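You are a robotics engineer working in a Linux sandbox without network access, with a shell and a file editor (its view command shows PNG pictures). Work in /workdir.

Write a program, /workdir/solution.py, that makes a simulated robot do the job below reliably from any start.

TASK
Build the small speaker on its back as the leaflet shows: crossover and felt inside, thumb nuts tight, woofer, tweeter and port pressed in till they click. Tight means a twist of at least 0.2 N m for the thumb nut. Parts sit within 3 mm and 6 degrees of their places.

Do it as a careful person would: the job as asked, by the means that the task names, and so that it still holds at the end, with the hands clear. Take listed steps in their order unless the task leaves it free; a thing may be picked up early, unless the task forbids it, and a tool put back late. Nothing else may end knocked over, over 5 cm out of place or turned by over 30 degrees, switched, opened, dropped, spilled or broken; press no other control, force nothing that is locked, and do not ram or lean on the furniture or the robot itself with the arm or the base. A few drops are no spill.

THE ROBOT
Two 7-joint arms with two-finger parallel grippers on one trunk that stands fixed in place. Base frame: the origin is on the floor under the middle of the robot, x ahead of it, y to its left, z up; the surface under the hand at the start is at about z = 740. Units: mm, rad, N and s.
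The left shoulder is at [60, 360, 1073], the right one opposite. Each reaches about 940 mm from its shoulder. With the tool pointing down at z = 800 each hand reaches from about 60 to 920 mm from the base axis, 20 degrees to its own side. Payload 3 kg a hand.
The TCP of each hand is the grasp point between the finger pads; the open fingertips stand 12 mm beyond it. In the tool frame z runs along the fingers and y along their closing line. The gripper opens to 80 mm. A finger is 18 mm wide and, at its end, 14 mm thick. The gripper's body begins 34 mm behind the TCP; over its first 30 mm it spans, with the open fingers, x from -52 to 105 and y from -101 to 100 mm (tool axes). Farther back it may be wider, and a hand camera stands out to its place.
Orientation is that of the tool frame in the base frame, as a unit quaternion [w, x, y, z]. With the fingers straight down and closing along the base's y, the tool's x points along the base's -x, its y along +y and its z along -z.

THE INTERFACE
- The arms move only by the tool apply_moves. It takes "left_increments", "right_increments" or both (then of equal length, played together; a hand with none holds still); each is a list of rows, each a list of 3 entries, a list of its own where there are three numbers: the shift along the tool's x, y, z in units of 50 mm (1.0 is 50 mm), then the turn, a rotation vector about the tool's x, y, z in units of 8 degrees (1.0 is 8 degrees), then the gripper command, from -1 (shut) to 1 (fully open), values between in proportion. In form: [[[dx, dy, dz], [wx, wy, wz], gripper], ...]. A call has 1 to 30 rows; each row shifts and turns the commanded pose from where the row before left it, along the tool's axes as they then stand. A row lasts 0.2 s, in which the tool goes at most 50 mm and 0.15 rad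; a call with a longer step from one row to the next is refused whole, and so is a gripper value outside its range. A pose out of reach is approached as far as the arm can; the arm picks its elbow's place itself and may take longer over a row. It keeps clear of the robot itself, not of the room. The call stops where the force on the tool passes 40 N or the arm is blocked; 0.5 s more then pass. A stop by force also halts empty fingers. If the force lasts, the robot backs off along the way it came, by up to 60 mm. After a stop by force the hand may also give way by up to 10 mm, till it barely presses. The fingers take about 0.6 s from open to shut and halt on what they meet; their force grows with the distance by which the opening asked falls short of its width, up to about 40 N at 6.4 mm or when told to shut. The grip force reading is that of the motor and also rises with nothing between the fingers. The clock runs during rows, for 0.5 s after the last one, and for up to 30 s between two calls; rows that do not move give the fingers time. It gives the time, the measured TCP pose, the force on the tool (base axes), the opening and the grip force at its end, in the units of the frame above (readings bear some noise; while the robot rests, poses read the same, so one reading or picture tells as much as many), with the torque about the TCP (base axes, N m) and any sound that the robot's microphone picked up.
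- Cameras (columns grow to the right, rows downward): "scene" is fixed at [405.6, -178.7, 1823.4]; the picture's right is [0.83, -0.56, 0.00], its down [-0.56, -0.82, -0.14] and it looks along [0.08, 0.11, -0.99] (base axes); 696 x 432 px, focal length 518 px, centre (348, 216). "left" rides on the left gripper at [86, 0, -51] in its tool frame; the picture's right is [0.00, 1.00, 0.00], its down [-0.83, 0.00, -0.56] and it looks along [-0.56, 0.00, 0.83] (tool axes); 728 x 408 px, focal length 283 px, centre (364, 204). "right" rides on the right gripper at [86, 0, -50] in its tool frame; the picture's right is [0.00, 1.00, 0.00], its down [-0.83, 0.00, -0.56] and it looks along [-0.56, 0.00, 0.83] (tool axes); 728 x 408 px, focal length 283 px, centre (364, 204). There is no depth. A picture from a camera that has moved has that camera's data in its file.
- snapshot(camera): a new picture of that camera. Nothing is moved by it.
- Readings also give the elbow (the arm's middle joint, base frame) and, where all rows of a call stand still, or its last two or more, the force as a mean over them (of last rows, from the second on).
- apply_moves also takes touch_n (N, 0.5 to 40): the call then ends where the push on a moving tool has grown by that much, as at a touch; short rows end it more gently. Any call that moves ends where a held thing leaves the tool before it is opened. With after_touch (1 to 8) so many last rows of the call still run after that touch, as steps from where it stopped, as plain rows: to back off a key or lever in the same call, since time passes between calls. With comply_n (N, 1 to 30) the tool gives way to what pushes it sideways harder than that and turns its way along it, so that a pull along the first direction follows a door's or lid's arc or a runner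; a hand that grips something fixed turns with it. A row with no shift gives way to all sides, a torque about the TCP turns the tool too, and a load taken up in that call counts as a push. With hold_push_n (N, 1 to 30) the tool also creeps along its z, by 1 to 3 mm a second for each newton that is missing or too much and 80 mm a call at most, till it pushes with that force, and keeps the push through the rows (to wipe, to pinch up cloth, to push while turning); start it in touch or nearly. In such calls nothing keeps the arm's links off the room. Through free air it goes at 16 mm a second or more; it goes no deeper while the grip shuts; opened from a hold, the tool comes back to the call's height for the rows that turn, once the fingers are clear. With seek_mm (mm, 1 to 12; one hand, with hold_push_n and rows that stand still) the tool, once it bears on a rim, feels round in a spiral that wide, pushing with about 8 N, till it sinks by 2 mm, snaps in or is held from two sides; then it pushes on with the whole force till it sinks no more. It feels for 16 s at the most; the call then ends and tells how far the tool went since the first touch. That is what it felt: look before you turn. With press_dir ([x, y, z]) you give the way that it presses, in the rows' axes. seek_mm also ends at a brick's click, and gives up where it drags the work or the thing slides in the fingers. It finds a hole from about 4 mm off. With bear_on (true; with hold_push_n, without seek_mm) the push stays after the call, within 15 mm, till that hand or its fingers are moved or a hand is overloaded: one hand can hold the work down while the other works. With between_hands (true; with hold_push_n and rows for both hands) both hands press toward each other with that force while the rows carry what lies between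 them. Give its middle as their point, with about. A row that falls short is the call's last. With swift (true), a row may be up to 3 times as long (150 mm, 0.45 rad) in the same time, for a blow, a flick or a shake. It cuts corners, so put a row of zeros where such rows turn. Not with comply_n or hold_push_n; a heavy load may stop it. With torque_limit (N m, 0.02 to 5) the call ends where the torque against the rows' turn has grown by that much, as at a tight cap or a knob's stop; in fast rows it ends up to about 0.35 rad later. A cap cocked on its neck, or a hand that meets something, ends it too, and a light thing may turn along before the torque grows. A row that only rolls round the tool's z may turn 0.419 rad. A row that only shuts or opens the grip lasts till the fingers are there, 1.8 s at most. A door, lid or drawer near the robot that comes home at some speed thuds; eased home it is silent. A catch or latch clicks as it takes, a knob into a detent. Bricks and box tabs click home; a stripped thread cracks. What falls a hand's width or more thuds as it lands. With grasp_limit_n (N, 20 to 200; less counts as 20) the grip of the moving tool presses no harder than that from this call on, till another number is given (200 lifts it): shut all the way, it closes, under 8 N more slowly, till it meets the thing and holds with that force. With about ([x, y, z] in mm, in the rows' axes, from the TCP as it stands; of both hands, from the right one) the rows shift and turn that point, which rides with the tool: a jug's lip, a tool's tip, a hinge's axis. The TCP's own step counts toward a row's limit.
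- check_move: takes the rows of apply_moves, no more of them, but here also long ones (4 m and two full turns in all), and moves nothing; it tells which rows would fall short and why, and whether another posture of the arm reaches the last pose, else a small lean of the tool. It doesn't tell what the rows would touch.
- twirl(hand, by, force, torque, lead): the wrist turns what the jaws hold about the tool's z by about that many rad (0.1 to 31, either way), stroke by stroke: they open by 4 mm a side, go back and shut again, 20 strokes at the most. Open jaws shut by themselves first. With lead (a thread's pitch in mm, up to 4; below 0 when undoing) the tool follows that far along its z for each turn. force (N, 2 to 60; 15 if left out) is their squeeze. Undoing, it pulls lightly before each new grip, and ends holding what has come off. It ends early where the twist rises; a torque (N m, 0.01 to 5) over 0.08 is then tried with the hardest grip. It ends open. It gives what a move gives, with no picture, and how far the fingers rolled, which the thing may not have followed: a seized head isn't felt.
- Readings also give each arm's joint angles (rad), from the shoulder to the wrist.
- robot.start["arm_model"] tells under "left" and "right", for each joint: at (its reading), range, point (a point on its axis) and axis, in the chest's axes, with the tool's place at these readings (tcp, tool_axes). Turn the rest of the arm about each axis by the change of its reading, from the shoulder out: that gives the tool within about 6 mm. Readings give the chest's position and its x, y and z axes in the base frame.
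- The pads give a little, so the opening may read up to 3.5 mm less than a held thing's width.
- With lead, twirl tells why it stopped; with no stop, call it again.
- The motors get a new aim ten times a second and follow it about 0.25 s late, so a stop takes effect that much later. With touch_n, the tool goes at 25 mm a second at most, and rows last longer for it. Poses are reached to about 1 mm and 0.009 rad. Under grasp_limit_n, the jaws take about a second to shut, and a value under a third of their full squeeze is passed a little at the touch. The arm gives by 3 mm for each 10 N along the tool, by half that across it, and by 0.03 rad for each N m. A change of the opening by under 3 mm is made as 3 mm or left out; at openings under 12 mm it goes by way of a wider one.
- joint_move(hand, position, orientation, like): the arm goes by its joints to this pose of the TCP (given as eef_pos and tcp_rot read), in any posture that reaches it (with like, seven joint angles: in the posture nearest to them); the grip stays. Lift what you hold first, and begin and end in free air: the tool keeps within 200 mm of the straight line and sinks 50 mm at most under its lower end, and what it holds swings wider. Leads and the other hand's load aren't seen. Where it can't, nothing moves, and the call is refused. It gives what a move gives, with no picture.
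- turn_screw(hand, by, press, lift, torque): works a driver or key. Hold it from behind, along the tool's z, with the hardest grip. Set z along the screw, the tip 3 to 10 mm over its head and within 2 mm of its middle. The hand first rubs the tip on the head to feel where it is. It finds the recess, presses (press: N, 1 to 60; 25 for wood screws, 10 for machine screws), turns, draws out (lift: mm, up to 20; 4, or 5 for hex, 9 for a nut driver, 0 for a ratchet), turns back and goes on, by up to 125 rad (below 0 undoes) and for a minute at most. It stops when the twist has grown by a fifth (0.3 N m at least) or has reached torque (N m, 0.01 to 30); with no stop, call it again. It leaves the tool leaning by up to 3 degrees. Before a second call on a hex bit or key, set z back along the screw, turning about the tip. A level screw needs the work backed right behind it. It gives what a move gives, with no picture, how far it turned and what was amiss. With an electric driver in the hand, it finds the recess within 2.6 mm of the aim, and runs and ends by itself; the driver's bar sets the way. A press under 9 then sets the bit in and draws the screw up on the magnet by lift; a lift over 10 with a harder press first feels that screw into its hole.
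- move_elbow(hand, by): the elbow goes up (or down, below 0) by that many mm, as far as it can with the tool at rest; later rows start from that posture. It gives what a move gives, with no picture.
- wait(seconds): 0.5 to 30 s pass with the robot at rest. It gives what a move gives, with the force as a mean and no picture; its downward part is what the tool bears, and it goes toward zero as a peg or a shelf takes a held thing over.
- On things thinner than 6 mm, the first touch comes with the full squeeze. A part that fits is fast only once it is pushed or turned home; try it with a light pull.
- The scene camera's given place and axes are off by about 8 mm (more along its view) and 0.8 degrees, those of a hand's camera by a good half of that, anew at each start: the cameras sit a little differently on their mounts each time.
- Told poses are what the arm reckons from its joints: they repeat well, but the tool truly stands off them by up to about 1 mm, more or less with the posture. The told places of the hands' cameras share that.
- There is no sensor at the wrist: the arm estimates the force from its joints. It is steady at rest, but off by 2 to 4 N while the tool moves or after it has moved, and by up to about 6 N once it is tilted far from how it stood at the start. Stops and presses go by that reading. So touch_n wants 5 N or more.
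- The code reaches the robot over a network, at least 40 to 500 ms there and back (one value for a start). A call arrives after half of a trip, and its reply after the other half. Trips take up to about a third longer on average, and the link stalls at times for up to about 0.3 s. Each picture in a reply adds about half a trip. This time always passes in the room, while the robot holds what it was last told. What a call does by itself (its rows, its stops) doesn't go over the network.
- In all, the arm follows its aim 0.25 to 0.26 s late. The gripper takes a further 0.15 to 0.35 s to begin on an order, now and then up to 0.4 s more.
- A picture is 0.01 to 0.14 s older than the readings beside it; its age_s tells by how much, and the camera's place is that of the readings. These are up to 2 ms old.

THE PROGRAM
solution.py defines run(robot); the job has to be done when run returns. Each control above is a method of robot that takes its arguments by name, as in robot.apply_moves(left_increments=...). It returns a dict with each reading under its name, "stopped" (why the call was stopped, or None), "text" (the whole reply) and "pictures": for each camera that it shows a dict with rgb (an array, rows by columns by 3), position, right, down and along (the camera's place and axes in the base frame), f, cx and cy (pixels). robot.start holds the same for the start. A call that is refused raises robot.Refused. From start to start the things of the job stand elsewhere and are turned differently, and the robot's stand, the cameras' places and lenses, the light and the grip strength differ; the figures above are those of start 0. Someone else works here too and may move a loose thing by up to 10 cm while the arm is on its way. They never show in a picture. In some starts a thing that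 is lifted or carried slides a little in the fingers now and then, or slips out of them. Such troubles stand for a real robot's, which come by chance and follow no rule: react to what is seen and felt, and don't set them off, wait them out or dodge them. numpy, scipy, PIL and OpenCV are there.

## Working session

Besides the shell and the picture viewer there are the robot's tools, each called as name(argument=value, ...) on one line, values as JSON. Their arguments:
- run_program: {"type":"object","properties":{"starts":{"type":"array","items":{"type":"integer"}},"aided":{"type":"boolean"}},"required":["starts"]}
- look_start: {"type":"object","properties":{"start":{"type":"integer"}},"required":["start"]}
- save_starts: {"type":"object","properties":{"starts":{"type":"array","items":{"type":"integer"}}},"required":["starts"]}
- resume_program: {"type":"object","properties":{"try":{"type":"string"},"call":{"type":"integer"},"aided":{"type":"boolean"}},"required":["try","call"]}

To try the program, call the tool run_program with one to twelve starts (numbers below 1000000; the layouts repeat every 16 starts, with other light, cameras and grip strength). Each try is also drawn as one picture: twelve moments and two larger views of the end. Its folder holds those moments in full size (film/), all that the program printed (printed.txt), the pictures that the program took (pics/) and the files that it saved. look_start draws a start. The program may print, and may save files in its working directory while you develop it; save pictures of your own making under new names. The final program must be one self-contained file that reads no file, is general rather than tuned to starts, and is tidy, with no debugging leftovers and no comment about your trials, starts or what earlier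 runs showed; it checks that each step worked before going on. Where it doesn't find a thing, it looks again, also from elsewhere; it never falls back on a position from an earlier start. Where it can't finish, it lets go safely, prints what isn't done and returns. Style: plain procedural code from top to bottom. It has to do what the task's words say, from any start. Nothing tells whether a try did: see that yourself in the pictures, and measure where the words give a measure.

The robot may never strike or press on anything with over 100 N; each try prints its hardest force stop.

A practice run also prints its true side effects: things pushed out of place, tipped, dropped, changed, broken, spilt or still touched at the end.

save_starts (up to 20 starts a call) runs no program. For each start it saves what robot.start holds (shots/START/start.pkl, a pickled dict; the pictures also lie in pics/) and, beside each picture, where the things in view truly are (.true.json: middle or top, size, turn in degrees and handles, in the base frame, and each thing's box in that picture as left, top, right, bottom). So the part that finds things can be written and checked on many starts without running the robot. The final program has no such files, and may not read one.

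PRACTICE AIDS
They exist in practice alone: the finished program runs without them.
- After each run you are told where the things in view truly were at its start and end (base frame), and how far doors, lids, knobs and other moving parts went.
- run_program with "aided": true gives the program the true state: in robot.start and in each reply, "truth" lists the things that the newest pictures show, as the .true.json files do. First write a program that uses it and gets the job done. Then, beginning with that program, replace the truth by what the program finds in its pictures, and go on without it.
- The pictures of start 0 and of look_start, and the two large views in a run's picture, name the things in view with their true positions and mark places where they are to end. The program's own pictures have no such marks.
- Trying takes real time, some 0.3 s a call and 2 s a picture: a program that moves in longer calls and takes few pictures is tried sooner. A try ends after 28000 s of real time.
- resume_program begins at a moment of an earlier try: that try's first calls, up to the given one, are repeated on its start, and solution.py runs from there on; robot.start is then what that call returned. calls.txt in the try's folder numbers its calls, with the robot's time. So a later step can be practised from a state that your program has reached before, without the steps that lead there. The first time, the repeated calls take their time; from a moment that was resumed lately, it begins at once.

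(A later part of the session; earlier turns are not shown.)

```bash
cd /workdir && sed -n 520,600p d_work.py && cat a_base.py
```

```text
    rise('right')
    view_speaker()
    return down


def put_right(thing):
    """Deals with a part that may have fallen: it stays if it is in its place, else it is stood upright on the table."""
    name = thing['name']
    for _ in range(7):
        examine(thing)
        x = thing['x']
        for stud in STUDS if name == 'nut' else []:
            if stud not in TURNED and apart(x, on_speaker((*stud, 0))) < 4 and x[2] > TABLE + 80:
                TURNED[stud] = 0
                return count_as_fitted(thing)
        if name in ('crossover', 'baffle') and is_at(name, x, within=2.7):
            return count_as_fitted(thing)
        if name == 'baffle' or tilt(x) == 0 and x[2] == TABLE:
            thing['doubt'] = False
            return
        if name != 'felt' or not in_cabinet(x) or x[2] > TABLE + 36:
            relocate(thing)
        elif drag_felt(x):
            return confirm(name)
    need(False, f'the {name} could not be stood upright')


def take_bearings():
    """Finds out how things stand, and gets them ready for the next step."""
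    free_hands()
    survey()
    if not any(t['doubt'] for t in named('baffle')):
        view_speaker()
    for thing in named('baffle') + small_parts():
        if thing['doubt']:
            put_right(thing)
    if 'baffle' not in FITTED:
        place_cabinet()


# ---------------------------------------------------------------- the job

def attempt(title, step, *details):
    """Does a step; after any trouble it takes its bearings and tries again."""
    for number in range(1, 11):
        if number > DEV['tries']: break  #dev
        STATE['try'] = number
        try:
            if number > 1 or not THINGS:
                take_bearings()
            note('STEP', title)  #dev
            step(*details)
            return True
        except (RuntimeError, STATE['robot'].Refused) as trouble:
            print(f'{title}: {trouble}')
            note('TROUBLE', title, trouble)  #dev
    return False


def run(robot):
    for memory in STATE, AT, GAP, MOUNT, TONE, THINGS, FITTED, TURNED:
        memory.clear()
    STATE.update(robot=robot, reply=robot.start, held=None, clicked=False, wall=-np.inf)
    for hand in SHOULDER:
        AT[hand], GAP[hand] = measured(hand), 80
    steps = [('crossover', fit_crossover), ('felt', fit_felt), ('baffle', fit_baffle)]
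    steps += [(f'thumb nut {i + 1}', fit_nut, stud) for i, stud in enumerate(STUDS)]
    steps += [(name, fit_driver, name) for name in ('port', 'woofer', 'tweeter')]
    steps = dev_steps(steps)  #dev
    while steps and attempt(*steps[0]):
        steps.pop(0)
    try:
        free_hands()
        for hand in SHOULDER:
            park(hand)
    except (RuntimeError, robot.Refused) as trouble:
        print(f'Clearing the hands: {trouble}')
    print('Not done: ' + ', '.join(step[0] for step in steps) if steps else 'The speaker is built.')
    dump()  #dev
"""Builds the small speaker: crossover, felt, baffle, four thumb nuts, port, woofer and tweeter.

A pose is [x, y, z, yaw, lean along x, lean along y], in mm and degrees. For a hand it gives the TCP, with the
fingers straight down at no lean. For a thing it gives the middle of its foot, standing upright at no lean.
"""
from itertools import permutations

import cv2
import numpy as np
from scipy.optimize import least_squares
from scipy.spatial.transform import Rotation as Rot
import pickle  #dev
np.set_printoptions(precision=1, suppress=True, linewidth=200)  #dev

TABLE = 740.0
DOWN = np.diag([-1.0, 1.0, -1.0])
SHOULDER = {'left': np.array([60.0, 360, 1073]), 'right': np.array([60.0, -360, 1073])}
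PARK = {'left': [430, 380, 1050], 'right': [570, -370, 1030]}
CAM_AT = {'left': np.array([86.1, 0.1, -49.8]), 'right': np.array([86.1, -0.2, -50.8])}
CAM_AXES = Rot.from_euler('zy', [90, -34.12], degrees=True).as_matrix()

STATE = {}    # the robot, its last reply, the part in hand and the y of the wall
AT = {}       # each hand's commanded pose
GAP = {}      # each hand's commanded opening
MOUNT = {}    # how each hand camera sits on its mount
TONE = {}     # each hand camera's black level and colour of the table
THINGS = []   # the speaker and all that is loose: name, pose x, and whether that pose is in doubt
FITTED = []   # names of the parts that are in the speaker
TURNED = {}   # how far the nut on each stud has been turned


# ---------------------------------------------------------------- shapes
# A shape is (x, y, half length in x, half length in y, corner radius); a solid adds its foot and top.

def disc(radius, x=0, y=0):
    return x, y, 0, 0, radius


BOX = (0, 0, 62, 98, 0)
STUDS = [(47, 83), (-47, -83), (-47, 83), (47, -83)]
SOLIDS = {
    'nut': [disc(12.3) + (4, 14), disc(7) + (0, 4)],
    'port': [disc(15.5) + (28, 36), disc(10) + (0, 28)],
    'tweeter': [disc(21) + (16, 24), disc(14) + (0, 16)],
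    'woofer': [disc(29) + (30, 38), disc(19.5) + (0, 30)],
    'crossover': [(0, 0, 35, 22, 0, 0, 1.6), disc(12) + (1.6, 28), (0, 17, 12, 3, 0, 1.6, 7), (0, -17, 12, 3, 0, 1.6, 7)],
    'felt': [(0, 0, 25, 30, 3, 0, 26)],
    'baffle': [BOX + (0, 9)],
    'cabinet': [BOX + (0, 12), (0, 104, 25, 6, 0, 20, 55)] + [(x, 0, 4, 98, 0, 0, 78) for x in (58, -58)]
    + [(0, y, 62, 4, 0, 0, 78) for y in (94, -94)] + [(*s, 6, 6, 0, 0, 78) for s in STUDS] + [disc(4, *s) + (78, 100) for s in STUDS],
    'speaker': [BOX + (0, 87), (0, 104, 25, 6, 0, 20, 55)] + [disc(12.3, *s) + (87, 101) for s in STUDS],
    'rest': [(0, -21, 50, 61, 0, 0, 22)],
    'rack': [(0, 0, 95, 125, 0, 0, 22), (0, 33, 60, 62, 18, 22, 75), (0, 33, 0, 62, 22, 75, 119)],
    'leaflet': [(0, 123 + z * 0.113, 210, 123 - z * 0.464, 0, z - 3, z) for z in range(3, 265, 3)],
}

# Edges that show in a picture: shape, height, and the side of the shape on which they show.
ALL, NEAR, FAR = 0, 1, -1
HOLES = {'woofer': disc(24.4, 0, -44), 'port': disc(11.6, 0, 12.2), 'tweeter': disc(16.5, 0, 58)}
EDGES = {
    'crossover': [((0, 0, 35, 22, 0), 1.6, FAR), ((0, 0, 35, 22, 0), 0.5, NEAR), (disc(12.3), 27.4, ALL),
                  (disc(2.2, 27), 1, ALL), (disc(2.2, -27), 1, ALL)],
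    'felt': [((0, 0, 27.2, 32.2, 0), 24.6, FAR), ((0, 0, 27.2, 32.2, 0), 1.2, NEAR)],
    'baffle': [(BOX, 9, FAR), (BOX, 0, NEAR)] + [(hole, z, side) for hole in HOLES.values() for z, side in ((9, NEAR), (0, FAR))],
    'cabinet': [(BOX, 77.6, ALL), (BOX, 2.4, NEAR), ((0, 0, 54, 90, 0), 77.6, ALL),
                (disc(4.5, 27, 46), 16, NEAR), (disc(4.5, -27, 46), 16, NEAR)],
}
WIRED_EDGES = EDGES['cabinet'][:3] + [((0, 46, 35, 22, 0), 17, ALL), (disc(12.3, 0, 46), 43.4, ALL)]
SUNK_FELT_EDGES = [((0, 0, 27.2, 32.2, 0), 25, ALL)]

# Radius and height of the rims of the round parts, from foot to top, and their tilt when they lie on their side.
PROFILES = {'nut': [(2.7, 0), (6.6, 0), (7, 4), (12.2, 4), (12.2, 14), (2.8, 14)],
            'port': [(9.4, 0), (10.6, 28), (15.3, 28), (15.3, 35.6), (12.5, 36)],
            'tweeter': [(14.4, 0), (15.6, 16), (20.9, 16), (20.6, 23.5), (8, 21.2)],
            'woofer': [(18.8, 0), (23.6, 30), (28.8, 30), (28, 38), (24, 38), (19.5, 36.3), (7.6, 31.3)],
            'stud': [(2.9, 0), (2.9, 10.8), (2.1, 11.8)]}
LYING = {'nut': 90, 'port': 79, 'tweeter': 68, 'woofer': 72}

# Colours that tell a thing: tint, height, shape, band of distances from the shape's edge, weight.
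LOOKS = {
    'nut': [('yellow', 14, disc(12), -7, 0, 0.7), ('yellow', 2, disc(10), -5, 0, 0.3), ('yellow', 10, disc(12), 5, 13, -1)],
    'port': [('red', 36, disc(15), -5, 0, 0.7), ('red', 10, disc(8), -9, 0, 0.3), ('red', 30, disc(15), 6, 16, -1)],
    'tweeter': [('grey', 22, disc(20), -8, 0, 1), ('grey', 20, disc(21), 6, 16, -1)],
    'woofer': [('yellow', 38, disc(28), -4, 0, 0.5), ('yellow', 33, disc(18), -10, 0, 0.6),
               ('yellow', 38, disc(22), -2, 1, -0.1), ('yellow', 34, disc(29), 6, 16, -1)],
    'upturned woofer': [('yellow', 8, disc(29), -5, 0, 1), ('yellow', 8, disc(29), 6, 16, -1), ('yellow', 38, disc(17), -99, 0, -0.5)],
    'crossover': [('green', 1, (0, 0, 35, 22, 0), -8, 0, 1.5), ('green', 1, (0, 0, 35, 22, 0), 3, 11, -1)],
    'felt': [('white', z, (0, 0, 28, 33, 0), *band) for z in (0, 26) for band in ((-12, 0, 0.7), (3, 13, -0.7))],
    'baffle': [('grey', 9, BOX, -14, 0, 1), ('grey', 9, BOX, 4, 16, -0.6),
               ('grey', 4, disc(18, 0, -44), -99, 0, -0.2), ('grey', 9, disc(25, 0, -44), 1, 9, 0.1),
               ('grey', 4, disc(11, 0, 58), -99, 0, -0.1), ('grey', 9, disc(17, 0, 58), 1, 9, 0.1)],
    'cabinet': [('brown', z, BOX, *band) for z in (2, 78) for band in ((-12, 0, 0.8), (3, 15, -0.7))]
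    + [('white', 16, disc(5, x, y), -9, 0, y / 400) for x in (27, -27) for y in (46, -46)],
    'rack': [('brown', 10, (0, 0, 95, 125, 0), -12, 0, 1.6), ('brown', 10, (0, 0, 95, 125, 0), 6, 20, -1.6)],
    'leaflet': [('white', 8, (0, 5, 206, 3, 0), -9, 0, 0.6), ('white', 0, (0, -12, 206, 8, 0), -9, 0, -0.6)]
    + [('white', z, (s * x, z * 0.577, 6, 6, 0), -9, 0, w) for z in (10, 60, 110) for s in (1, -1) for x, w in ((203, 0.1), (217, -0.1))],
}

# The turn after which a thing looks the same again; round things are not listed.
PERIOD = {'crossover': 180, 'felt': 180, 'baffle': 360, 'cabinet': 360}

# Grips: height of the TCP over the foot for fitting, height of the gripped waist, opening, width held.
GRIPS = {'crossover': (30, 22, 45, 23.4), 'felt': (28, 15, 76, 55.0), 'baffle': (6, 6, 78, 60.6), 'nut': (14.5, 10, 45, 23.3),
         'port': (42, 32, 50, 29.1), 'woofer': (44, 34, 78, 56.4), 'tweeter': (30, 20, 62, 40.5)}

# Where each part's foot ends, in the cabinet's frame.
SEATS = {'crossover': (0, 46, 16), 'felt': (0, -44, 12), 'baffle': (0, 0, 78),
         'port': (0, 12.2, 59), 'woofer': (0, -44, 57), 'tweeter': (0, 58, 71)}

THREAD = 2115   # how far a nut surely turns before it seats


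# ---------------------------------------------------------------- geometry

def turn(vector):
    return Rot.from_rotvec(np.radians(vector)).as_matrix()


def wrap(angle, period=360):
    return (angle + period / 2) % period - period / 2


def ramp(value, zero, one):
    return np.clip((value - zero) / (one - zero), 0, 1)


def unit(vectors):
    return vectors / (np.linalg.norm(vectors, axis=-1, keepdims=True) + 1e-9)


def pose(position, yaw=0.0):
    return np.r_[position, yaw, 0, 0].astype(float)


def at_height(q, z):
    return np.r_[q[:2], z, q[3:]]


def tilt(q):
    return np.hypot(q[..., 4], q[..., 5])


def attitude(q):
    return turn(q[..., [5, 4, 3]] * [1, -1, 0]) @ turn(q[..., 3:4] * [0, 0, 1])


def axes(q):
    return attitude(q) @ DOWN


def as_pose(position, rotation, near):
    """The pose with this attitude whose yaw lies within half a turn of near."""
    up = rotation[..., 2]
    lean = -unit(up[..., :2]) * np.degrees(np.arctan2(np.hypot(up[..., :1], up[..., 1:2]), up[..., 2:]))
    upright = turn(lean[..., [1, 0, 0]] * [-1, 1, 0]) @ rotation
    yaw = near + wrap(np.degrees(np.arctan2(upright[..., 1, 0], upright[..., 0, 0])) - near)
    return np.concatenate([position, yaw[..., None], lean], -1)


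def place(x, points):
    return np.asarray(points, float) @ attitude(x).T + x[:3]


def carried(q, before, after):
    """The pose q, taken along by something that moves from before to after."""
    spin = attitude(after) @ attitude(before).T
    position = after[..., :3] + (spin @ (q[..., :3, None] - before[:3, None]))[..., 0]
    return as_pose(position, spin @ attitude(q), q[..., 3] + after[..., 3] - before[3])


def apart(a, b):
    return np.linalg.norm(a[..., :2] - b[..., :2], axis=-1)


def grid(x0, x1, y0, y1, z, step):
    return np.stack(np.meshgrid(np.arange(x0, x1, step), np.arange(y0, y1, step), [z], indexing='ij'), -1)[:, :, 0]


def contour(shape, z, step=3.0):
    """Points on the sides of a rectangle or a circle, and their outward normals."""
    x, y, hx, hy, r = shape
    if hx:
        points, normals = [], []
        for n, out, along in (((1, 0), hx, hy), ((-1, 0), hx, hy), ((0, 1), hy, hx), ((0, -1), hy, hx)):
            t = np.linspace(1.5 - along, along - 1.5, int(np.clip(2 * along / step, 2, 24)))
            points.append(np.multiply(n, out + r) + np.outer(t, (-n[1], n[0])))
            normals.append([n] * len(t))
        points, normals = np.vstack(points), np.vstack(normals)
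    else:
        a = np.linspace(0, 2 * np.pi, int(np.clip(9 * r / step, 12, 48)), endpoint=False)
        normals = np.c_[np.cos(a), np.sin(a)]
        points = normals * r
    return np.c_[points + [x, y], np.full(len(points), z)], np.c_[normals, np.zeros(len(points))]


def rim(shape, z):
    """The corners of a polygon round a shape."""
    x, y, hx, hy, r = shape
    a = np.radians(np.arange(7.5, 360, 15))
    return np.c_[x + np.sign(np.cos(a)) * hx + r * np.cos(a), y + np.sign(np.sin(a)) * hy + r * np.sin(a), np.full(24, z)]


def corners(name, x):
    return place(x, np.vstack([rim(s[:5], z) for s in SOLIDS[name] for z in s[5:]]))


def footprint(name, x):
    """The outline of each of a thing's solids seen from above, at the height of its top."""
    for s in SOLIDS[name]:
        points = place(x, np.vstack([rim(s[:5], z) for z in s[5:]]))
        hull = cv2.convexHull(points[:, :2].astype(np.float32))[:, 0]
        yield np.c_[hull, np.full(len(hull), points[:, 2].max())]


def hand_points(gap):
    """Points on the fingers and on the body of a hand, in the tool's frame."""
    fingers = [((0, s * (gap + thick) / 2, 9, thick / 2, 0), z) for s in (1, -1) for thick, z in ((15, 12), (17, 2), (21, -8), (26, -20))]
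    palm = [((0, 0, half, 100, 0), z) for half, z in ((15, -34), (18, -44), (21, -58), (26, -80))]
    camera = [((-40, 0, 13, 17, 0), -45), ((-40, 0, 13, 17, 0), -70), ((66, 0, 37, 17, 0), -44), ((73, 0, 45, 17, 0), -64), ((73, 0, 45, 17, 0), -88)]
    wrist = [(disc(48), z) for z in (-105, -135, -170, -205)]
    return [np.vstack([contour(shape, z, step)[0] for shape, z in part]) for part, step in ((fingers, 6), (palm + camera + wrist, 12))]


def outside(shape, points):
    """Level distance of points from a shape's edge, negative within it."""
    x, y, hx, hy, r = shape
    a, b = abs(points[..., 0] - x) - hx, abs(points[..., 1] - y) - hy
    return np.hypot(np.maximum(a, 0), np.maximum(b, 0)) + np.minimum(np.maximum(a, b), 0) - r


def cheapest(cost, low, high, count):
    """The row of numbers within bounds that costs least, by a random search that closes in."""
    dice = np.random.default_rng(0)
    choices = dice.uniform(low, high, (count, len(low)))
    for spread in 0.1, 0.07, 0.05, 0.03, 0.02, 0.01, 0.01:
        leaders = choices[np.argsort(cost(choices))[:20]]
        followers = np.repeat(leaders, 15, 0) + dice.normal(0, spread, (300, len(low))) * np.subtract(high, low)
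        choices = np.vstack([leaders, np.clip(followers, low, high)])
    return leaders[0]


# ---------------------------------------------------------------- moving

def other(hand):
    return 'left' if hand == 'right' else 'right'


def reading(hand, what):
    return STATE['reply'][f'{hand}_{what}']


def measured(hand):
    tool = Rot.from_quat(np.roll(reading(hand, 'tcp_rot'), -1)).as_matrix()
    return as_pose(np.array(reading(hand, 'eef_pos')), tool @ DOWN, AT[hand][3] if hand in AT else 0)


def play(hand, rows, **options):
    """Runs rows of (shift, turn) in mm and degrees; returns why they stopped, or None."""
    rows = [[[float(v) / 50 for v in shift], [float(v) / 8 for v in spin], GAP[hand] / 40 - 1] for shift, spin in rows]
    for i in range(0, len(rows), 30):
        STATE['reply'] = STATE['robot'].apply_moves(**{hand + '_increments': rows[i:i + 30]}, **options)
        trace(hand, len(rows), options)  #dev
        sounds = ' '.join(line for line in STATE['reply']['text'].split('\n') if line.startswith('heard'))
        STATE['clicked'] |= 'snap' in sounds or 'click' in sounds
        if STATE['reply']['stopped']:
            break
    return STATE['reply']['stopped']


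def arrive(hand, q, stopped):
    """Notes where the hand is after a move to q; returns why it didn't get there, or None."""
    off = np.linalg.norm(measured(hand)[:3] - q[:3]) > 4
    AT[hand] = measured(hand) if stopped or off else np.array(q, float)
    return stopped or ('out of reach' if off and 'out of reach' in STATE['reply']['text'] else None)


def go(hand, *path, step=40.0, back_off=True, **options):
    """Moves straight through the given poses; returns why it stopped, or None. An arm that is blocked backs off."""
    poses = [AT[hand]]
    for q in path:
        d = q - poses[-1]
        n = max(1, int(np.ceil(max(np.linalg.norm(d[:3]) / step, (abs(d[3]) + tilt(d)) / 8))))
        poses += list(np.linspace(poses[-1], q, n + 1)[1:])
    rows = [(axes(a).T @ (b - a)[:3], np.degrees(Rot.from_matrix(axes(a).T @ axes(b)).as_rotvec())) for a, b in zip(poses, poses[1:])]
    stopped = arrive(hand, poses[-1], play(hand, rows, **options))
    if back_off and 'blocked' in (stopped or ''):
        reached = np.linalg.norm(poses - AT[hand], axis=1).argmin()
        go(hand, poses[max(reached - 4, 0)], back_off=False)
    return stopped


def need(condition, trouble):
    if not condition:
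        raise RuntimeError(trouble)


def move(hand, *path, **options):
    """A move that has to get through."""
    stopped = go(hand, *path, **options)
    need(not stopped, f'a move of the {hand} hand ended early: {stopped}')


def wrist(q):
    return q[..., :3] - 207 * axes(q)[..., 2]


def bearing(hand, point):
    return np.degrees(np.arctan2(point[..., 1] - SHOULDER[hand][1], point[..., 0] - SHOULDER[hand][0]))


def shoulder_aim(hand, q):
    """The first joint's angle at which the elbow stands over the arm."""
    return np.radians(bearing(hand, wrist(q))) * (1 if hand == 'right' else -1)


def wall_room(q):
    """How much nearer to the wall the hand may go."""
    side = q[..., 1] + (axes(q)[..., 1, :] @ np.vstack(hand_points(80)).T).min(-1)
    return np.minimum(side - 10, wrist(q)[..., 1] - 100) - STATE['wall']


def along_wall(start, path):
    """The path, bent outward where the turning hand would swing into the wall."""
    way = np.vstack([np.linspace(a, b, 7)[1:] for a, b in zip([start, *path], path)])
    short = np.maximum(-wall_room(way[:-1]), 0)
    way[:-1, 1] += short
    return way if short.any() else path


def travel(hand, *path):
    """Moves through free air, then brings the elbow back over the arm: it wanders aside, toward the wall."""
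    stopped = go(hand, *along_wall(AT[hand], path))
    q, joints = path[-1], np.array(reading(hand, 'joint angles'))
    need(not stopped or stopped == 'out of reach' and min(q[2], AT[hand][2]) > 990, f'the {hand} hand did not get through: {stopped}')
    if stopped or abs(joints[0] - shoulder_aim(hand, q)) > 0.2:
        joints[:3] = shoulder_aim(hand, q), joints[1] * np.cos(joints[2]), 0
        try:
            STATE['reply'] = STATE['robot'].joint_move(hand=hand, position=q[:3].tolist(), like=joints.tolist(),
                                                       orientation=np.roll(Rot.from_matrix(axes(q)).as_quat(), 1).tolist())
            trace(hand, 0, 'joint')  #dev
            need(not arrive(hand, q, STATE['reply']['stopped']), f'the {hand} elbow met something')
        except STATE['robot'].Refused as reason:
            note('   REFUSED', joints, reason)  #dev
            need(not stopped, f'the {hand} hand did not get through: {reason}')


def roll(hand, yaw, rate, **options):
    n = max(1, int(np.ceil(abs(yaw - AT[hand][3]) / rate)))
    rows = [((0, 0, 0), (0, 0, (AT[hand][3] - yaw) / n))] * n
    return arrive(hand, np.r_[AT[hand][:3], yaw, AT[hand][4:]], play(hand, rows, **options))


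def stay(hand, rows=1, **options):
    return play(hand, [((0, 0, 0), (0, 0, 0))] * rows, **options)


def grip(hand, gap):
    GAP[hand] = gap
    arrive(hand, AT[hand], stay(hand))
    return reading(hand, 'grip_width')


def lower(hand, z, slack=3, touch=9):
    """Goes down gently to z or to a touch; returns whether it came within slack of z.
    The force reading drifts, so a touch higher up counts only when it comes twice at one height."""
    last = np.inf
    while True:
        stopped = go(hand, at_height(AT[hand], z), step=5, touch_n=touch)
        reached = measured(hand)[2]
        if reached < z + slack or reached > last - 3 or stopped and 'as was asked' not in stopped:
            return reached < z + slack
        last = AT[hand][2] = reached
        move(hand, at_height(AT[hand], reached + 4))


def descend(hand, z, slack=3):
    """A gentle way down that has to get through. Later moves count from where the hand has truly settled."""
    need(lower(hand, z, slack), f"the {hand} hand did not get down: {STATE['reply']['stopped']}")
    AT[hand][:3] = measured(hand)[:3]


def rise(hand):
    """Goes straight up to where the hand and its load pass over everything but the leaflets."""
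    z = 900 + 1.5 * tilt(AT[hand])
    if AT[hand][2] < z:
        move(hand, at_height(AT[hand], z), step=20)


def park(hand):
    rise(hand)
    if np.linalg.norm(AT[hand] - pose(PARK[hand])) > 20:
        travel(hand, at_height(AT[hand], max(AT[hand][2], 1000)), pose(PARK[hand]))
```

```bash
cd /workdir && cat b_see.py && cat z_dev.py && cat build.sh && cat tmp/u.py && cat tmp/v.py
```

```text
# ---------------------------------------------------------------- cameras

def project(view, points):
    q = (points - view['p']) @ view['R']
    return q[..., :2] / np.maximum(q[..., 2:], 1.0) * view['f'] + view['c']


def sample(image, uv):
    flat = np.asarray(uv, np.float32).reshape(-1, 2)
    rows = np.zeros((-(-len(flat) // 1024) * 1024, 2), np.float32)
    rows[:len(flat)] = flat
    out = cv2.remap(image, rows.reshape(-1, 1024, 2), None, cv2.INTER_LINEAR, borderMode=cv2.BORDER_REPLICATE)
    return out.reshape((-1,) + image.shape[2:])[:len(flat)].reshape(uv.shape[:-1] + image.shape[2:])


def smoothed(pictures):
    """The mean of some pictures, and for each pixel the faintest step that is more than grain or shading."""
    image = cv2.GaussianBlur(np.mean([p['rgb'] for p in pictures], 0, np.float32), (0, 0), 0.8)
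    grain = np.percentile(np.linalg.norm(np.diff(image[::4], axis=1), axis=2), 30)
    light = cv2.blur(image.mean(2), (5, 5))
    return dict(image=image, faint=3.75 * grain + 0.03 * (light - light.min()) + 0.1)


def edge_normals(view, points, tangents):
    uv = project(view, points)
    along = unit(project(view, points + 0.1 * tangents) - uv)
    return uv, along, along[..., ::-1] * [-1, 1]


def nearest_edges(view, points, tangents, span):
    """The strongest edge within span pixels across each model point: its place, normal and weight."""
    uv, along, across = edge_normals(view, points, tangents)
    s = np.arange(-span - 1, span + 1.01, 0.25)
    line = uv[:, None] + across[:, None] * s[:, None]
    profile = sum(sample(view['image'], line + k * along[:, None]) for k in range(-2, 3)) / 5
    slope = np.linalg.norm(profile[:, 6:] - profile[:, :-6], axis=2)
    i = slope[:, 1:-1].argmax(1) + 1
    a, b, c = (slope[np.arange(len(uv)), i + k] for k in (-1, 0, 1))
    offset = s[i + 3] + np.clip((a - c) / np.minimum(a - 2 * b + c, -1e-6), -1, 1) / 8
    strength = b / sample(view['faint'], uv)
    return uv + across * offset[:, None], across, ((b >= a) & (b >= c) & (strength > 1)) * np.minimum(strength / 3.5, 1)


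def mounted(hand, mount, picture):
    """A hand camera in its tool's frame."""
    skew = turn(mount[3:])
    return dict(p=skew @ (CAM_AT[hand] + mount[:3]), R=skew @ CAM_AXES, f=picture['f'],
                c=np.array([picture['cx'], picture['cy']]) - 0.5)


def calibrate(hand, pictures):
    """Finds how the camera sits on its mount from the edges of the wide open fingertips."""
    mean = smoothed(pictures)
    sides = [((8.13, 2, 10.4), (8.13, 8.5, 10.4), 6), ((8.13, 9.45, 10.4), (8.13, 9.56, -5.35), 9),
             ((8.13, 7.95, -5.35), (-8.13, 7.9, -5.35), 8), ((-8.13, 8, -5.35), (-8.13, 2, -5.35), 6)]
    points = np.vstack([a + np.outer(np.linspace(0.15, 0.85, n), np.subtract(b, a)) for a, b, n in sides]) + [0.6, 40, -0.5]
    tangents = np.vstack([[np.subtract(b, a) / 10] * n for a, b, n in sides])
    points, tangents = np.vstack([points, points * [1, -1, 1]]), np.vstack([tangents, tangents * [-1, 1, -1]])
    view = mounted(hand, np.zeros(6), pictures[0])
    light = np.log(cv2.GaussianBlur(mean['image'].mean(2), (0, 0), 1) + 10)
    slope = np.dstack([cv2.Sobel(light, -1, 1, 0), cv2.Sobel(light, -1, 0, 1)])
    steps = np.arange(-15, 15.1, 0.75)
    shifts = np.stack(np.meshgrid(steps, steps, steps), -1).reshape(-1, 1, 3)
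    contrast = (sample(slope, project(view, points - shifts)) * edge_normals(view, points, tangents)[2]).sum(2)
    mount = np.r_[shifts[np.clip(contrast, -1, 1).mean(1).argmin(), 0], 0, 0, 0]
    for span in (3, 2, 1.5):
        uv, across, weight = nearest_edges(dict(mounted(hand, mount, pictures[0]), **mean), points, tangents, span)
        mount = least_squares(
            lambda m: np.r_[((project(mounted(hand, m, pictures[0]), points) - uv) * across).sum(1) * weight, m[3:] * 1.5],
            mount, loss='cauchy', f_scale=0.5).x
    MOUNT[hand] = mount


def hide(view, points):
    """Marks the part of the picture that these points enclose as not to be used."""
    points = points[(points - view['p']) @ view['R'][:, 2] > 5]
    if len(points):
        cv2.fillConvexPoly(view['open'], cv2.convexHull(project(view, points).round().astype(np.int32)), 0)


def masked(views, things):
    """Copies of the views with these things marked as not to be used."""
    views = [dict(view, open=view['open'].copy()) for view in views]
    for view in views:
        for thing in things:
            hide(view, corners(thing['name'], thing['x']))
    return views


def as_view(hand, picture, gap):
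    """A picture with its camera's true place, the tool's pose, and the fingers masked out."""
    told = Rot.from_matrix(np.array([picture['right'], picture['down'], picture['along']]).T).as_matrix()
    tool = told @ CAM_AXES.T
    tcp = np.array(picture['position']) - tool @ CAM_AT[hand]
    view = dict(mounted(hand, MOUNT[hand], picture), tcp=tcp, tool=tool, **smoothed([picture]))
    view['open'] = np.pad(np.ones(np.subtract(view['image'].shape[:2], 8), np.float32), 4)
    for side in (1, -1):
        for section in (((-1, 12), (16, 12), (16, -7), (-1, -7)), ((6, -5), (18, -5), (30, -28), (17, -28))):
            hide(view, np.array([[x, side * (gap / 2 + y), z] for x in (-12, 12) for y, z in section]))
    view.update(p=tcp + tool @ view['p'], R=tool @ view['R'])
    return view


def log_colours(image, black):
    return np.log(np.maximum(image - black, 0) + 8).astype(np.float32)


def learn_tone(hand, views):
    black = 0.85 * np.percentile([v['image'][::2, ::2] for v in views], 0.2, axis=(0, 1, 2))
    top = grid(350, 800, -430, 150, TABLE, 10)
    seen = np.vstack([sample(v['image'], project(v, top))[sample(v['open'], project(v, top)) > 0.99] for v in views])
    seen = log_colours(seen, black)
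    TONE[hand] = black, np.median(seen - seen[:, 1:2], 0) + np.median(seen[:, 1])


def add_tints(hand, view):
    """Adds a map for each tint, judged against the colour of the table."""
    colour = log_colours(view['image'], TONE[hand][0]) - TONE[hand][1]
    r, b, light = colour[..., 0] - colour[..., 1], colour[..., 2] - colour[..., 1], colour.mean(2)
    view.update(light=light,
                yellow=ramp(-b - np.maximum(r, 0), 0.2, 0.35) * ramp(r, -0.3, -0.15),
                red=ramp(r, 0.45, 0.65),
                green=ramp(-r - b, 0.15, 0.4) * ramp(-r, 0.3, 0.5),
                grey=ramp(b - r, 0.25, 0.4) * ramp(light, 0.15, -0.1) * ramp(r, -0.6, -0.45),
                white=ramp(b - r, 0.13, 0.23) * ramp(light, -0.4, -0.1) * ramp(b - r, 0.55, 0.45),
                brown=ramp(r + 0.55 * b, 0.05, 0.13) * ramp(r, 0.65, 0.45))
    return view


def snap(hand):
    reply = STATE['robot'].snapshot(camera=hand)
    keep(hand, reply)  #dev
    return reply['pictures'][hand]


def look(hand):
    return add_tints(hand, as_view(hand, snap(hand), reading(hand, 'grip_width')))


# ---------------------------------------------------------------- finding things

def evidence(views, tint, points):
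    """How much of a tint the views show at these points."""
    total = sum(sample(np.dstack([v[tint] * v['open'], v['open']]), project(v, points)) for v in views)
    return total[..., 0] / (total[..., 1] + 0.05)


def search(name, views, area, foot, yaws, step=2.0):
    """The pose in the area (x0, x1, y0, y1) at which the colours match the thing best, and a score near 1 for a match."""
    size = max(np.hypot(abs(s[0]) + s[2], abs(s[1]) + s[3]) + s[4] + far for _, _, s, _, far, _ in LOOKS[name])
    n = int(size / step) + 1
    border = n * step
    field = grid(area[0] - border, area[1] + border, area[2] - border, area[3] + border, foot, step)
    patch = grid(-border, border + 0.1, -border, border + 0.1, 0, step)
    maps = {(tint, z): evidence(views, tint, field + [0, 0, z]) for tint, z in {layer[:2] for layer in LOOKS[name]}}
    best = (None, -np.inf)
    for yaw in yaws:
        local, kernels = patch @ turn([0, 0, yaw]), dict.fromkeys(maps, 0)
        for tint, z, shape, near, far, weight in LOOKS[name]:
            d = outside(shape, local)
            band = ramp(d, near - step / 2, near + step / 2) * ramp(d, far + step / 2, far - step / 2)
            kernels[tint, z] = kernels[tint, z] + weight * band / band.sum()
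        score = sum(cv2.matchTemplate(maps[k], kernels[k].astype(np.float32), cv2.TM_CCORR) for k in maps)
        if score.max() > best[1]:
            i, j = np.unravel_index(score.argmax(), score.shape)
            best = pose(field[i + n, j + n], yaw), score.max()
    return best


def find_wall(views):
    """The y of the wall on the right, by the dark seam between it and the table."""
    points = grid(420, 900, -770, -500, TABLE, 2)
    light = evidence(views, 'light', points)
    seam = np.median(np.minimum(light[:, :-12], light[:, 12:]) - light[:, 6:-6], 0)
    DEBUG[:] = [seam]  #dev
    return points[0, 6 + seam.argmax(), 1]


def around(x, within):
    return x[0] - within, x[0] + within + 0.1, x[1] - within, x[1] + within + 0.1


def round_outline(name, x, view):
    """Points on the rims and flanks of a round part that face a view, in the part's frame, and their tangents."""
    profile = np.array(PROFILES[name])
    eye = (view['p'] - x[:3]) @ attitude(x)
    points, normals = map(np.vstack, zip(*[contour(disc(r), z) for r, z in profile]))
    wall = np.vstack([np.linspace(a, b, int(max(b[1] - a[1], 0) / 2) + 2)[1:-1] for a, b in zip(profile, profile[1:])])
    flank = wall @ [unit(np.cross([0, 0, 1], eye)), [0, 0, 1]]
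    points = np.vstack([points, flank, flank * [-1, -1, 1]])
    tangents = np.vstack([np.cross([0, 0, 1], normals), np.tile([0, 0, 1], (2 * len(wall), 1))])
    section = np.vstack([profile, profile[::-1] * [-1, 1]]) * 5 + [0, 10]
    solid = cv2.erode(cv2.fillPoly(np.zeros((250, 250), np.float32), [np.int32(section)], 1), np.ones((5, 5)))
    sight = points[:, None] + unit(eye - points)[:, None] * np.arange(1, 60.0)[:, None]
    shows = sample(solid, np.dstack([np.hypot(sight[..., 0], sight[..., 1]), sight[..., 2]]) * 5 + [0, 10]).max(1) < 0.5
    return points[shows], tangents[shows]


def outline(name, x, view):
    """Points on a thing's edges that face a view, in the thing's frame, and their tangents."""
    if name not in EDGES:
        return round_outline(name, x, view)
    edges = EDGES[name]
    if name == 'cabinet' and 'crossover' in FITTED:
        edges = WIRED_EDGES
    elif name == 'felt' and in_cabinet(x):
        edges = SUNK_FELT_EDGES
    eye = (view['p'] - x[:3]) @ attitude(x)
    found = []
    for shape, z, side in edges:
        points, normals = contour(shape, z)
        ray = unit(eye - points)
        shows = side * (ray * normals).sum(1) >= 0
        sight = points[:, None] + ray[:, None] * np.arange(2, 110, 2.0)[:, None]
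        for s in SOLIDS[name] if name != 'baffle' else []:
            shows &= ~((outside(s[:5], sight) < -0.8) & (sight[..., 2] > s[5] + 0.8) & (sight[..., 2] < s[6] - 0.8)).any(1)
        found.append(np.c_[points, np.cross([0, 0, 1], normals)][shows])
    return np.hsplit(np.vstack(found), 2)


def visible_outline(name, x, view):
    """The part of the outline that lies in the picture and isn't masked."""
    points, tangents = outline(name, x, view)
    shows = sample(view['open'], project(view, place(x, points))) > 0.99
    return points[shows], tangents[shows]


def fit(name, views, guess, spans=(5, 3, 2), loose=False):
    """Refines a thing's pose on its edges, with loose also its height and lean; returns it and the share of edges that match."""
    x = np.array(guess, float)
    free = np.eye(6)[[True, True, loose, name in PERIOD, loose, loose]]
    for span in spans:
        seen = []
        for view in views:
            points, tangents = visible_outline(name, x, view)
            if len(points) >= 12:
                seen.append((view, points, *nearest_edges(view, place(x, points), tangents @ attitude(x).T, span)))
        if not seen:
            return x, 0.0
        weight = np.hstack([edges[-1] for edges in seen])

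        def miss(y):
            return np.hstack([((project(view, place(y, points)) - uv) * across).sum(1) for view, points, uv, across, _ in seen])

        x = x + least_squares(lambda d: np.r_[miss(x + d @ free) * weight, d * 0.1], np.zeros(len(free)), loss='cauchy', f_scale=span / 4).x @ free
    return x, np.mean((abs(miss(x)) < 1.2) & (weight > 0.3))


def find(name, view, guess, within=24, least=0.5):
    """The pose of a thing that should be about at guess, or None if its edges and colours score under least.
    The less clear its colours are, the better its edges have to match elsewhere to show that it has moved."""
    yaws = guess[3] + np.arange(-30, 31, 3) if name in PERIOD else [guess[3]]
    rough, score = search(name, [view], around(guess, within), guess[2], yaws)
    nearby = [guess + pose(turn([0, 0, guess[3] + a]) @ [7, 0, 0]) for a in range(0, 360, 45) if name in PERIOD]
    fits = [fit(name, [view], start, (8, 5, 3, 2)) for start in (guess, np.r_[rough[:4], guess[4:]], *nearby)]
    support = np.array([match * len(visible_outline(name, x, view)[0]) for x, match in fits])
    support[1:] *= min(0.86, 0.3 + score)
    x, match = fits[support.argmax()]
    note('find', name, x[:4], 'from guess', (x - guess)[:4], 'score %.2f match %.2f' % (score, match), 'err', off_truth(name, x))  #dev
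    return x if match > 0.33 and match + score / 2 > least and apart(x, guess) < within - 2 else None


def flat_pose(name, views, guess):
    """The pose of a flat part that may lie at any height and somewhat aslant."""
    yaws = np.arange(0, PERIOD[name], 6)
    levels = [search(name, views, around(guess, 45), foot, yaws, 3) for foot in np.arange(TABLE, TABLE + 101, 11)]
    starts = [x + [0, 0, 0, 0, *lean] for x, _ in sorted(levels, key=lambda level: -level[1])[:3]
              for lean in ((0, 0), (13, 0), (-13, 0), (0, 13), (0, -13))]
    return max((fit(name, views, x, (10, 6, 3, 2), loose=True) for x in starts), key=lambda result: result[1])[0]


def green_miss(views, poses):
    """A cost for poses of the crossover: the less, the more green its board covers and the less of anything else."""
    board = grid(-32.5, 35, -20, 22, 1, 5).reshape(-1, 3)
    frames = attitude(poses).transpose(0, 2, 1)
    lowest = poses[:, 2] + (corners('crossover', np.zeros(6))[:96:3] @ frames)[..., 2].min(1) - TABLE
    total = np.maximum(-2 - lowest, 0) / 30 + np.maximum(lowest - 3, 0) / 300
    for view in views:
        sight = view['p'] - poses[:, :3]
        area = (unit(sight) * frames[:, 2]).sum(1, keepdims=True) * 200 ** 2 / (sight ** 2).sum(1, keepdims=True)
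        green = sample(view['green'] - (1 - view['green']) * view['open'], project(view, poses[:, None, :3] + board @ frames))
        total -= (green * np.where(outside(disc(13), board) < 0, -area, abs(area))).mean(1)
    return total


def crossover_pose(views, guess):
    """The pose of the crossover, which may have toppled over an edge of its board or onto its coil, or None."""
    def toppled(choices):
        ahead, tip, across = np.radians(choices[..., 3:4]), choices[..., 4:5], choices[..., 5:]
        return np.concatenate([choices[..., :3], choices[..., 3:4] + across, tip * np.cos(ahead), tip * np.sin(ahead)], -1)

    lows = [np.r_[guess[:2] - 40, TABLE + 10, ahead, 90, across - 20] for ahead in range(0, 360, 90) for across in (0, 90)]
    starts = [toppled(cheapest(lambda c: green_miss(views, toppled(c)), low, low + [80, 80, 50, 90, 90, 40], 3000)) for low in lows]
    options = np.array([flat_pose('crossover', views, guess)] + [fit('crossover', views, x, (6, 4, 3, 2), loose=True)[0] for x in starts])
    DEBUG[:] = green_miss(views, options), options  #dev
    costs = green_miss(views, options) + 0.15 * (tilt(options) > 50)
    best = costs.argmin() if costs.min() < 0 else 0
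    x = options[best]
    if tilt(x) < 165:
        return x if costs[best] < 0.5 else None
    long_side = attitude(x)[:, 0]
    heading = np.degrees(np.arctan2(long_side[1], long_side[0]))
    return toppled(np.r_[x[:3], wrap(heading, 90), 179, heading - wrap(heading, 90)])


def edge_directions(view, centre):
    """For the pixels round a centre, cosine and sine of twice the angle across their edge, near 1 in size on a clear one."""
    colour = np.log(view['image'] + 15)
    u, v = cv2.Sobel(colour, -1, 1, 0) / 8, cv2.Sobel(colour, -1, 0, 1) / 8
    strongest = cv2.dilate((u * u + v * v).sum(2), np.ones((3, 3))) + 0.001
    field = np.dstack([(u * u - v * v).sum(2), 2 * (u * v).sum(2)]) * (view['open'] / strongest)[..., None]
    return sample(field, centre + np.dstack(np.meshgrid(np.arange(-140, 141), np.arange(-140, 141))))


def round_pose(name, views, guess):
    """The pose of a round part that may lie any way up, by trying its outline in many attitudes, or None."""
    middle = np.array([0, 0, SOLIDS[name][0][6] / 2])
    shifts = np.stack([grid(-40, 41, -40, 41, z, 1.5) for z in range(-21, 22, 3)]).reshape(-1, 3)
    centres = [project(view, guess[:3] + middle).round() for view in views]
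    fields = [edge_directions(view, centre) for view, centre in zip(views, centres)]
    results = []
    for tip, handicap in (0, 0), (35, 0.04), (LYING[name], 0), (135, 0.04), (180, 0):
        options = []
        for a in np.radians(range(0, 360, 12) if tip % 180 else [0]):
            x = np.r_[guess[:3], 0, tip * np.cos(a), tip * np.sin(a)]
            x[:3] += np.r_[(guess[:3] - place(x, middle))[:2], guess[2] - corners(name, x)[:, 2].min()]
            lowest = guess[2] + shifts[:, 2] - TABLE
            score = -10 * (lowest < -4) - 0.03 * (lowest > 4) - handicap
            for view, field, centre in zip(views, fields, centres):
                points, tangents = round_outline(name, x, view)
                uv, _, across = edge_normals(view, place(x, points), tangents @ attitude(x).T)
                column, row = np.round(uv - project(view, place(x, middle)) + 70).astype(int).clip(0, 140).T
                template = np.zeros((141, 141, 2), np.float32)
                np.add.at(template, (row, column), np.c_[across[:, 0] ** 2 - across[:, 1] ** 2, 2 * across[:, 0] * across[:, 1]])
                match = cv2.dilate(cv2.matchTemplate(field, template, cv2.TM_CCORR), np.ones((5, 5))) - 0.3 * len(uv)
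                score = score + sample(match, project(view, place(x, middle) + shifts) - centre + 70) / (25 * middle[2])
            options.append((score.max(), x + pose(shifts[score.argmax()])))
        score, x = max(options, key=lambda option: option[0])
        x, match = fit(name, views, x, (4, 3, 2), loose=True)
        results.append((score + match, x))
    DEBUG[:] = results  #dev
    score, x = max(results, key=lambda result: result[0])
    return x if score > 0.45 else None


def swivel(before, after, x, stud):
    """How far the speaker at x has turned clockwise about a stud between two views."""
    pivot = pose(place(x, (*stud, 87)))
    walls, normals = map(np.vstack, zip(*[contour(BOX, z, 1.5) for z in np.arange(0, 86, 1.5)]))
    facing = (unit((after['p'] - x[:3]) @ attitude(x) - walls) * normals).sum(1) > 0.15
    points = place(x, np.vstack([grid(-66, 66, -102, 102, 87, 1.5).reshape(-1, 3), walls[facing]]))
    points = points[abs(apart(points, pivot) - 70) < 40] - pivot[:3]
    before, after = masked([before, after], [dict(name='nut', x=pose(place(x, (*s, 87)))) for s in STUDS])

    def seen(view, angle):
        uv = project(view, place(pose(pivot[:3], -angle), points))
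        return np.where(sample(view['open'], uv) > 0.99, np.log(sample(view['image'], uv).mean(1) + 10), np.nan)

    angles = np.arange(-4, 10, 0.5)
    changes = seen(before, 0) - np.array([seen(after, angle) for angle in angles])
    return angles[np.nanmean(abs(changes - np.nanmedian(changes, 1, keepdims=True)), 1).argmin()]




DEBUG = []
DEV = dict(true=[], keep=[], elbow=0, tries=10)
TNAME={'speaker cabinet':'cabinet','crossover board':'crossover','felt block':'felt','baffle board':'baffle','woofer':'woofer','tweeter':'tweeter','port tube':'port','thumb nut':'nut','leaflet':'leaflet'}
def note(*a): print('%6.1f' % STATE['reply']['clock'], *a, file=open('log.txt', 'a'))
def extra(): return [l for l in STATE['reply']['text'].split('\n') if not l.startswith(('left_', 'right_', 'chest', 'clock', 'truth', 'right joints', 'left joints'))]
def trace(hand, n, options):
    r = STATE['reply']
    print('%6.1f' % r['clock'], hand, n, options, measured(hand), 'F', r[hand + '_force'], 'T', r[hand + '_wrist_torque'], 'w', r[hand + '_grip_width'], r[hand + '_finger_force'], 'elb', r[hand + '_elbow'], r[hand + '_joint angles'], r['stopped'], extra(), file=open('trace.txt', 'a'))
    DEV['elbow'] = min(DEV['elbow'], r['right_elbow'][1])
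    if r['right_elbow'][1] < -400: note('   ELBOW', r['right_elbow'], measured('right'))
    watch(r)
    if any(w in l for l in extra() for w in ('heard', 'leant', 'left the', 'out of reach', 'blocked')): note('   EXTRA', hand, extra())
def keep(hand, reply):
    watch(reply)
    for t in reply.get('truth') or []:
        if t['name'] in TNAME:
            n = TNAME[t['name']]; x = pose([*t['centre'][:2], t['foot_top_z'][0]], t['yaw'])
            if n == 'cabinet': x[:3] = place(x, np.array([0, -6., 0]))
            DEV['true'] = [o for o in DEV['true'] if not (o[0] == n and (n != 'nut' or apart(o[1], x) < 20))] + [(n, x, t['tilt'], np.array(t['centre'], float))]
    DEV['keep'].append(dict(hand=hand, clock=STATE['reply']['clock'], at=AT[hand].copy(), gap=reading(hand, 'grip_width'), truth=reply.get('truth'), fitted=list(FITTED), things=[dict(t) for t in THINGS]))
    note('   pic', len(DEV['keep']) - 1, hand, AT[hand])
    dump()
def off_truth(name, x):
    c = [o for o in DEV['true'] if o[0] == name]
    if not c: return ''
    o = min(c, key=lambda o: np.linalg.norm(o[1][:3] - x[:3])); h = max(s[6] for s in SOLIDS[name]) / 2; d = (x - o[1])[:4]; d[3] = wrap(d[3], PERIOD.get(name, 1e-3))
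    if name != 'cabinet': d[:3] = place(x, (0, 0, h)) - o[3]
    return f'{d} tilt {o[2]}'
def report(): return ''
def dump():
    pickle.dump(dict(keep=DEV['keep'], mount=MOUNT, tone=TONE), open('keep.pkl', 'wb'))
def dev_steps(steps): return steps

def nut_truth():
    T = STATE['reply'].get('truth') or []; p = measured('right')
    n = [t for t in T if t['name'] == 'thumb nut' and apart(np.array(t['centre']), p) < 20]; b = [t for t in T if t['name'] == 'baffle board']
    if not n or not b: return ''
    return 'nut %s foot %s | baffle %s yaw %s | rel %s' % (np.array(n[0]['centre'][:2]) - p[:2], n[0]['foot_top_z'][0], b[0]['centre'][:2], b[0]['yaw'], wrap(n[0]['yaw'] - b[0]['yaw']))

def watch(r):
    last = DEV.setdefault('last', {}); held = STATE.get('held')
    seen = []
    for t in r.get('truth') or []:
        c = np.array(t['centre'], float); n = t['name']
        same = [k for k in last if k[0] == n and k not in seen]
        k = min(same, key=lambda k: np.linalg.norm(last[k][0] - c)) if same else None
        if k is not None and np.linalg.norm(last[k][0] - c) > 12 and len(same) + sum(s[0] == n for s in seen) < {'thumb nut': 4, 'leaflet': 2, 'control knob': 9, 'short glass valve': 9, 'transformer module': 9, 'metal valve': 9, 'tall glass valve': 9}.get(n, 1): k = None
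        if k is None: k = (n, sum(kk[0] == n for kk in last)); last[k] = (c, t['yaw'], t.get('tilt', 0))
        seen.append(k)
        near = [h for h in SHOULDER if np.linalg.norm(measured(h)[:3] - c) < 50]
        if held and TNAME.get(n) == held['thing']['name'] and near:
            q = measured(held['hand']); rel = np.r_[(c - q[:3]) @ axes(q), wrap(t['yaw'] - q[3]), t.get('tilt', 0)]
            if 'rel' in held and (np.linalg.norm(rel[:3] - held['rel'][:3]) > 1.9 or abs(wrap(rel[3] - held['rel'][3])) > 2 or abs(rel[4] - held['rel'][4]) > 2):
                note('   SLID', n, rel - held['rel'], 'tilt', rel[4], 'at', q); held['rel'] = rel
            held.setdefault('rel', rel)
        elif (np.linalg.norm(last[k][0] - c) > 6 or abs(t.get('tilt', 0) - last[k][2]) > 5) and not near:
            note('   MOVED', n, last[k][0], '->', c, 'yaw', last[k][1], t['yaw'], 'tilt', t.get('tilt'), 'hands', measured('left')[:3], measured('right')[:3])
        last[k] = (c, t['yaw'], t.get('tilt', 0))
#!/bin/bash
# ./build.sh [extra.py] -> dev build ; ./build.sh final -> stripped
if [ "$1" = final ]; then cat a_base.py b_see.py c_plan.py d_work.py | grep -v '#dev$' > solution.py
else cat a_base.py b_see.py c_plan.py d_work.py z_dev.py $1 > solution.py; fi
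python -m pyflakes solution.py 2>/dev/null || python -m py_compile solution.py; wc -l solution.py
exec(open('tmp/v.py').read())
def unaided(run):
    F = pics_of(run)
    for hand, fs in (('left', F[:2]), ('right', F[2:6])):
        P = [load_pic(f) for f in fs]; calibrate(hand, P); learn_tone(hand, [as_view(hand, p, 80) for p in P])
    return F
def pic(run, n, gap=80, hand='right'): return add_tints(hand, as_view(hand, load_pic(f'{run}/pics/{n:03d}_{hand}.png'), gap))
def note(*a): print(*a)
def off_truth(*a): return ''
exec(open('lib.py').read())
import sys
def view_at(run,t):
    K=use_run(run); i=[j for j,k in enumerate(K) if abs(k['clock']-t)<.15]
    i=i[-1]; k=K[i]; f=pics_of(run)[i]; return add_tints(k['hand'],as_view(k['hand'],load_pic(f),k['gap'])),k
def truths(k,*names): return [(NAME[t['name']],tpose(t)) for t in k['truth'] or [] if NAME.get(t['name']) in names]
def sheet(ims,n=2,path='tmp/a.png'):
    ims=list(ims)+[np.zeros_like(ims[0])]*(-len(ims)%n)
    Image.fromarray(np.vstack([np.hstack(ims[i:i+n]) for i in range(0,len(ims),n)])).save(path)
```

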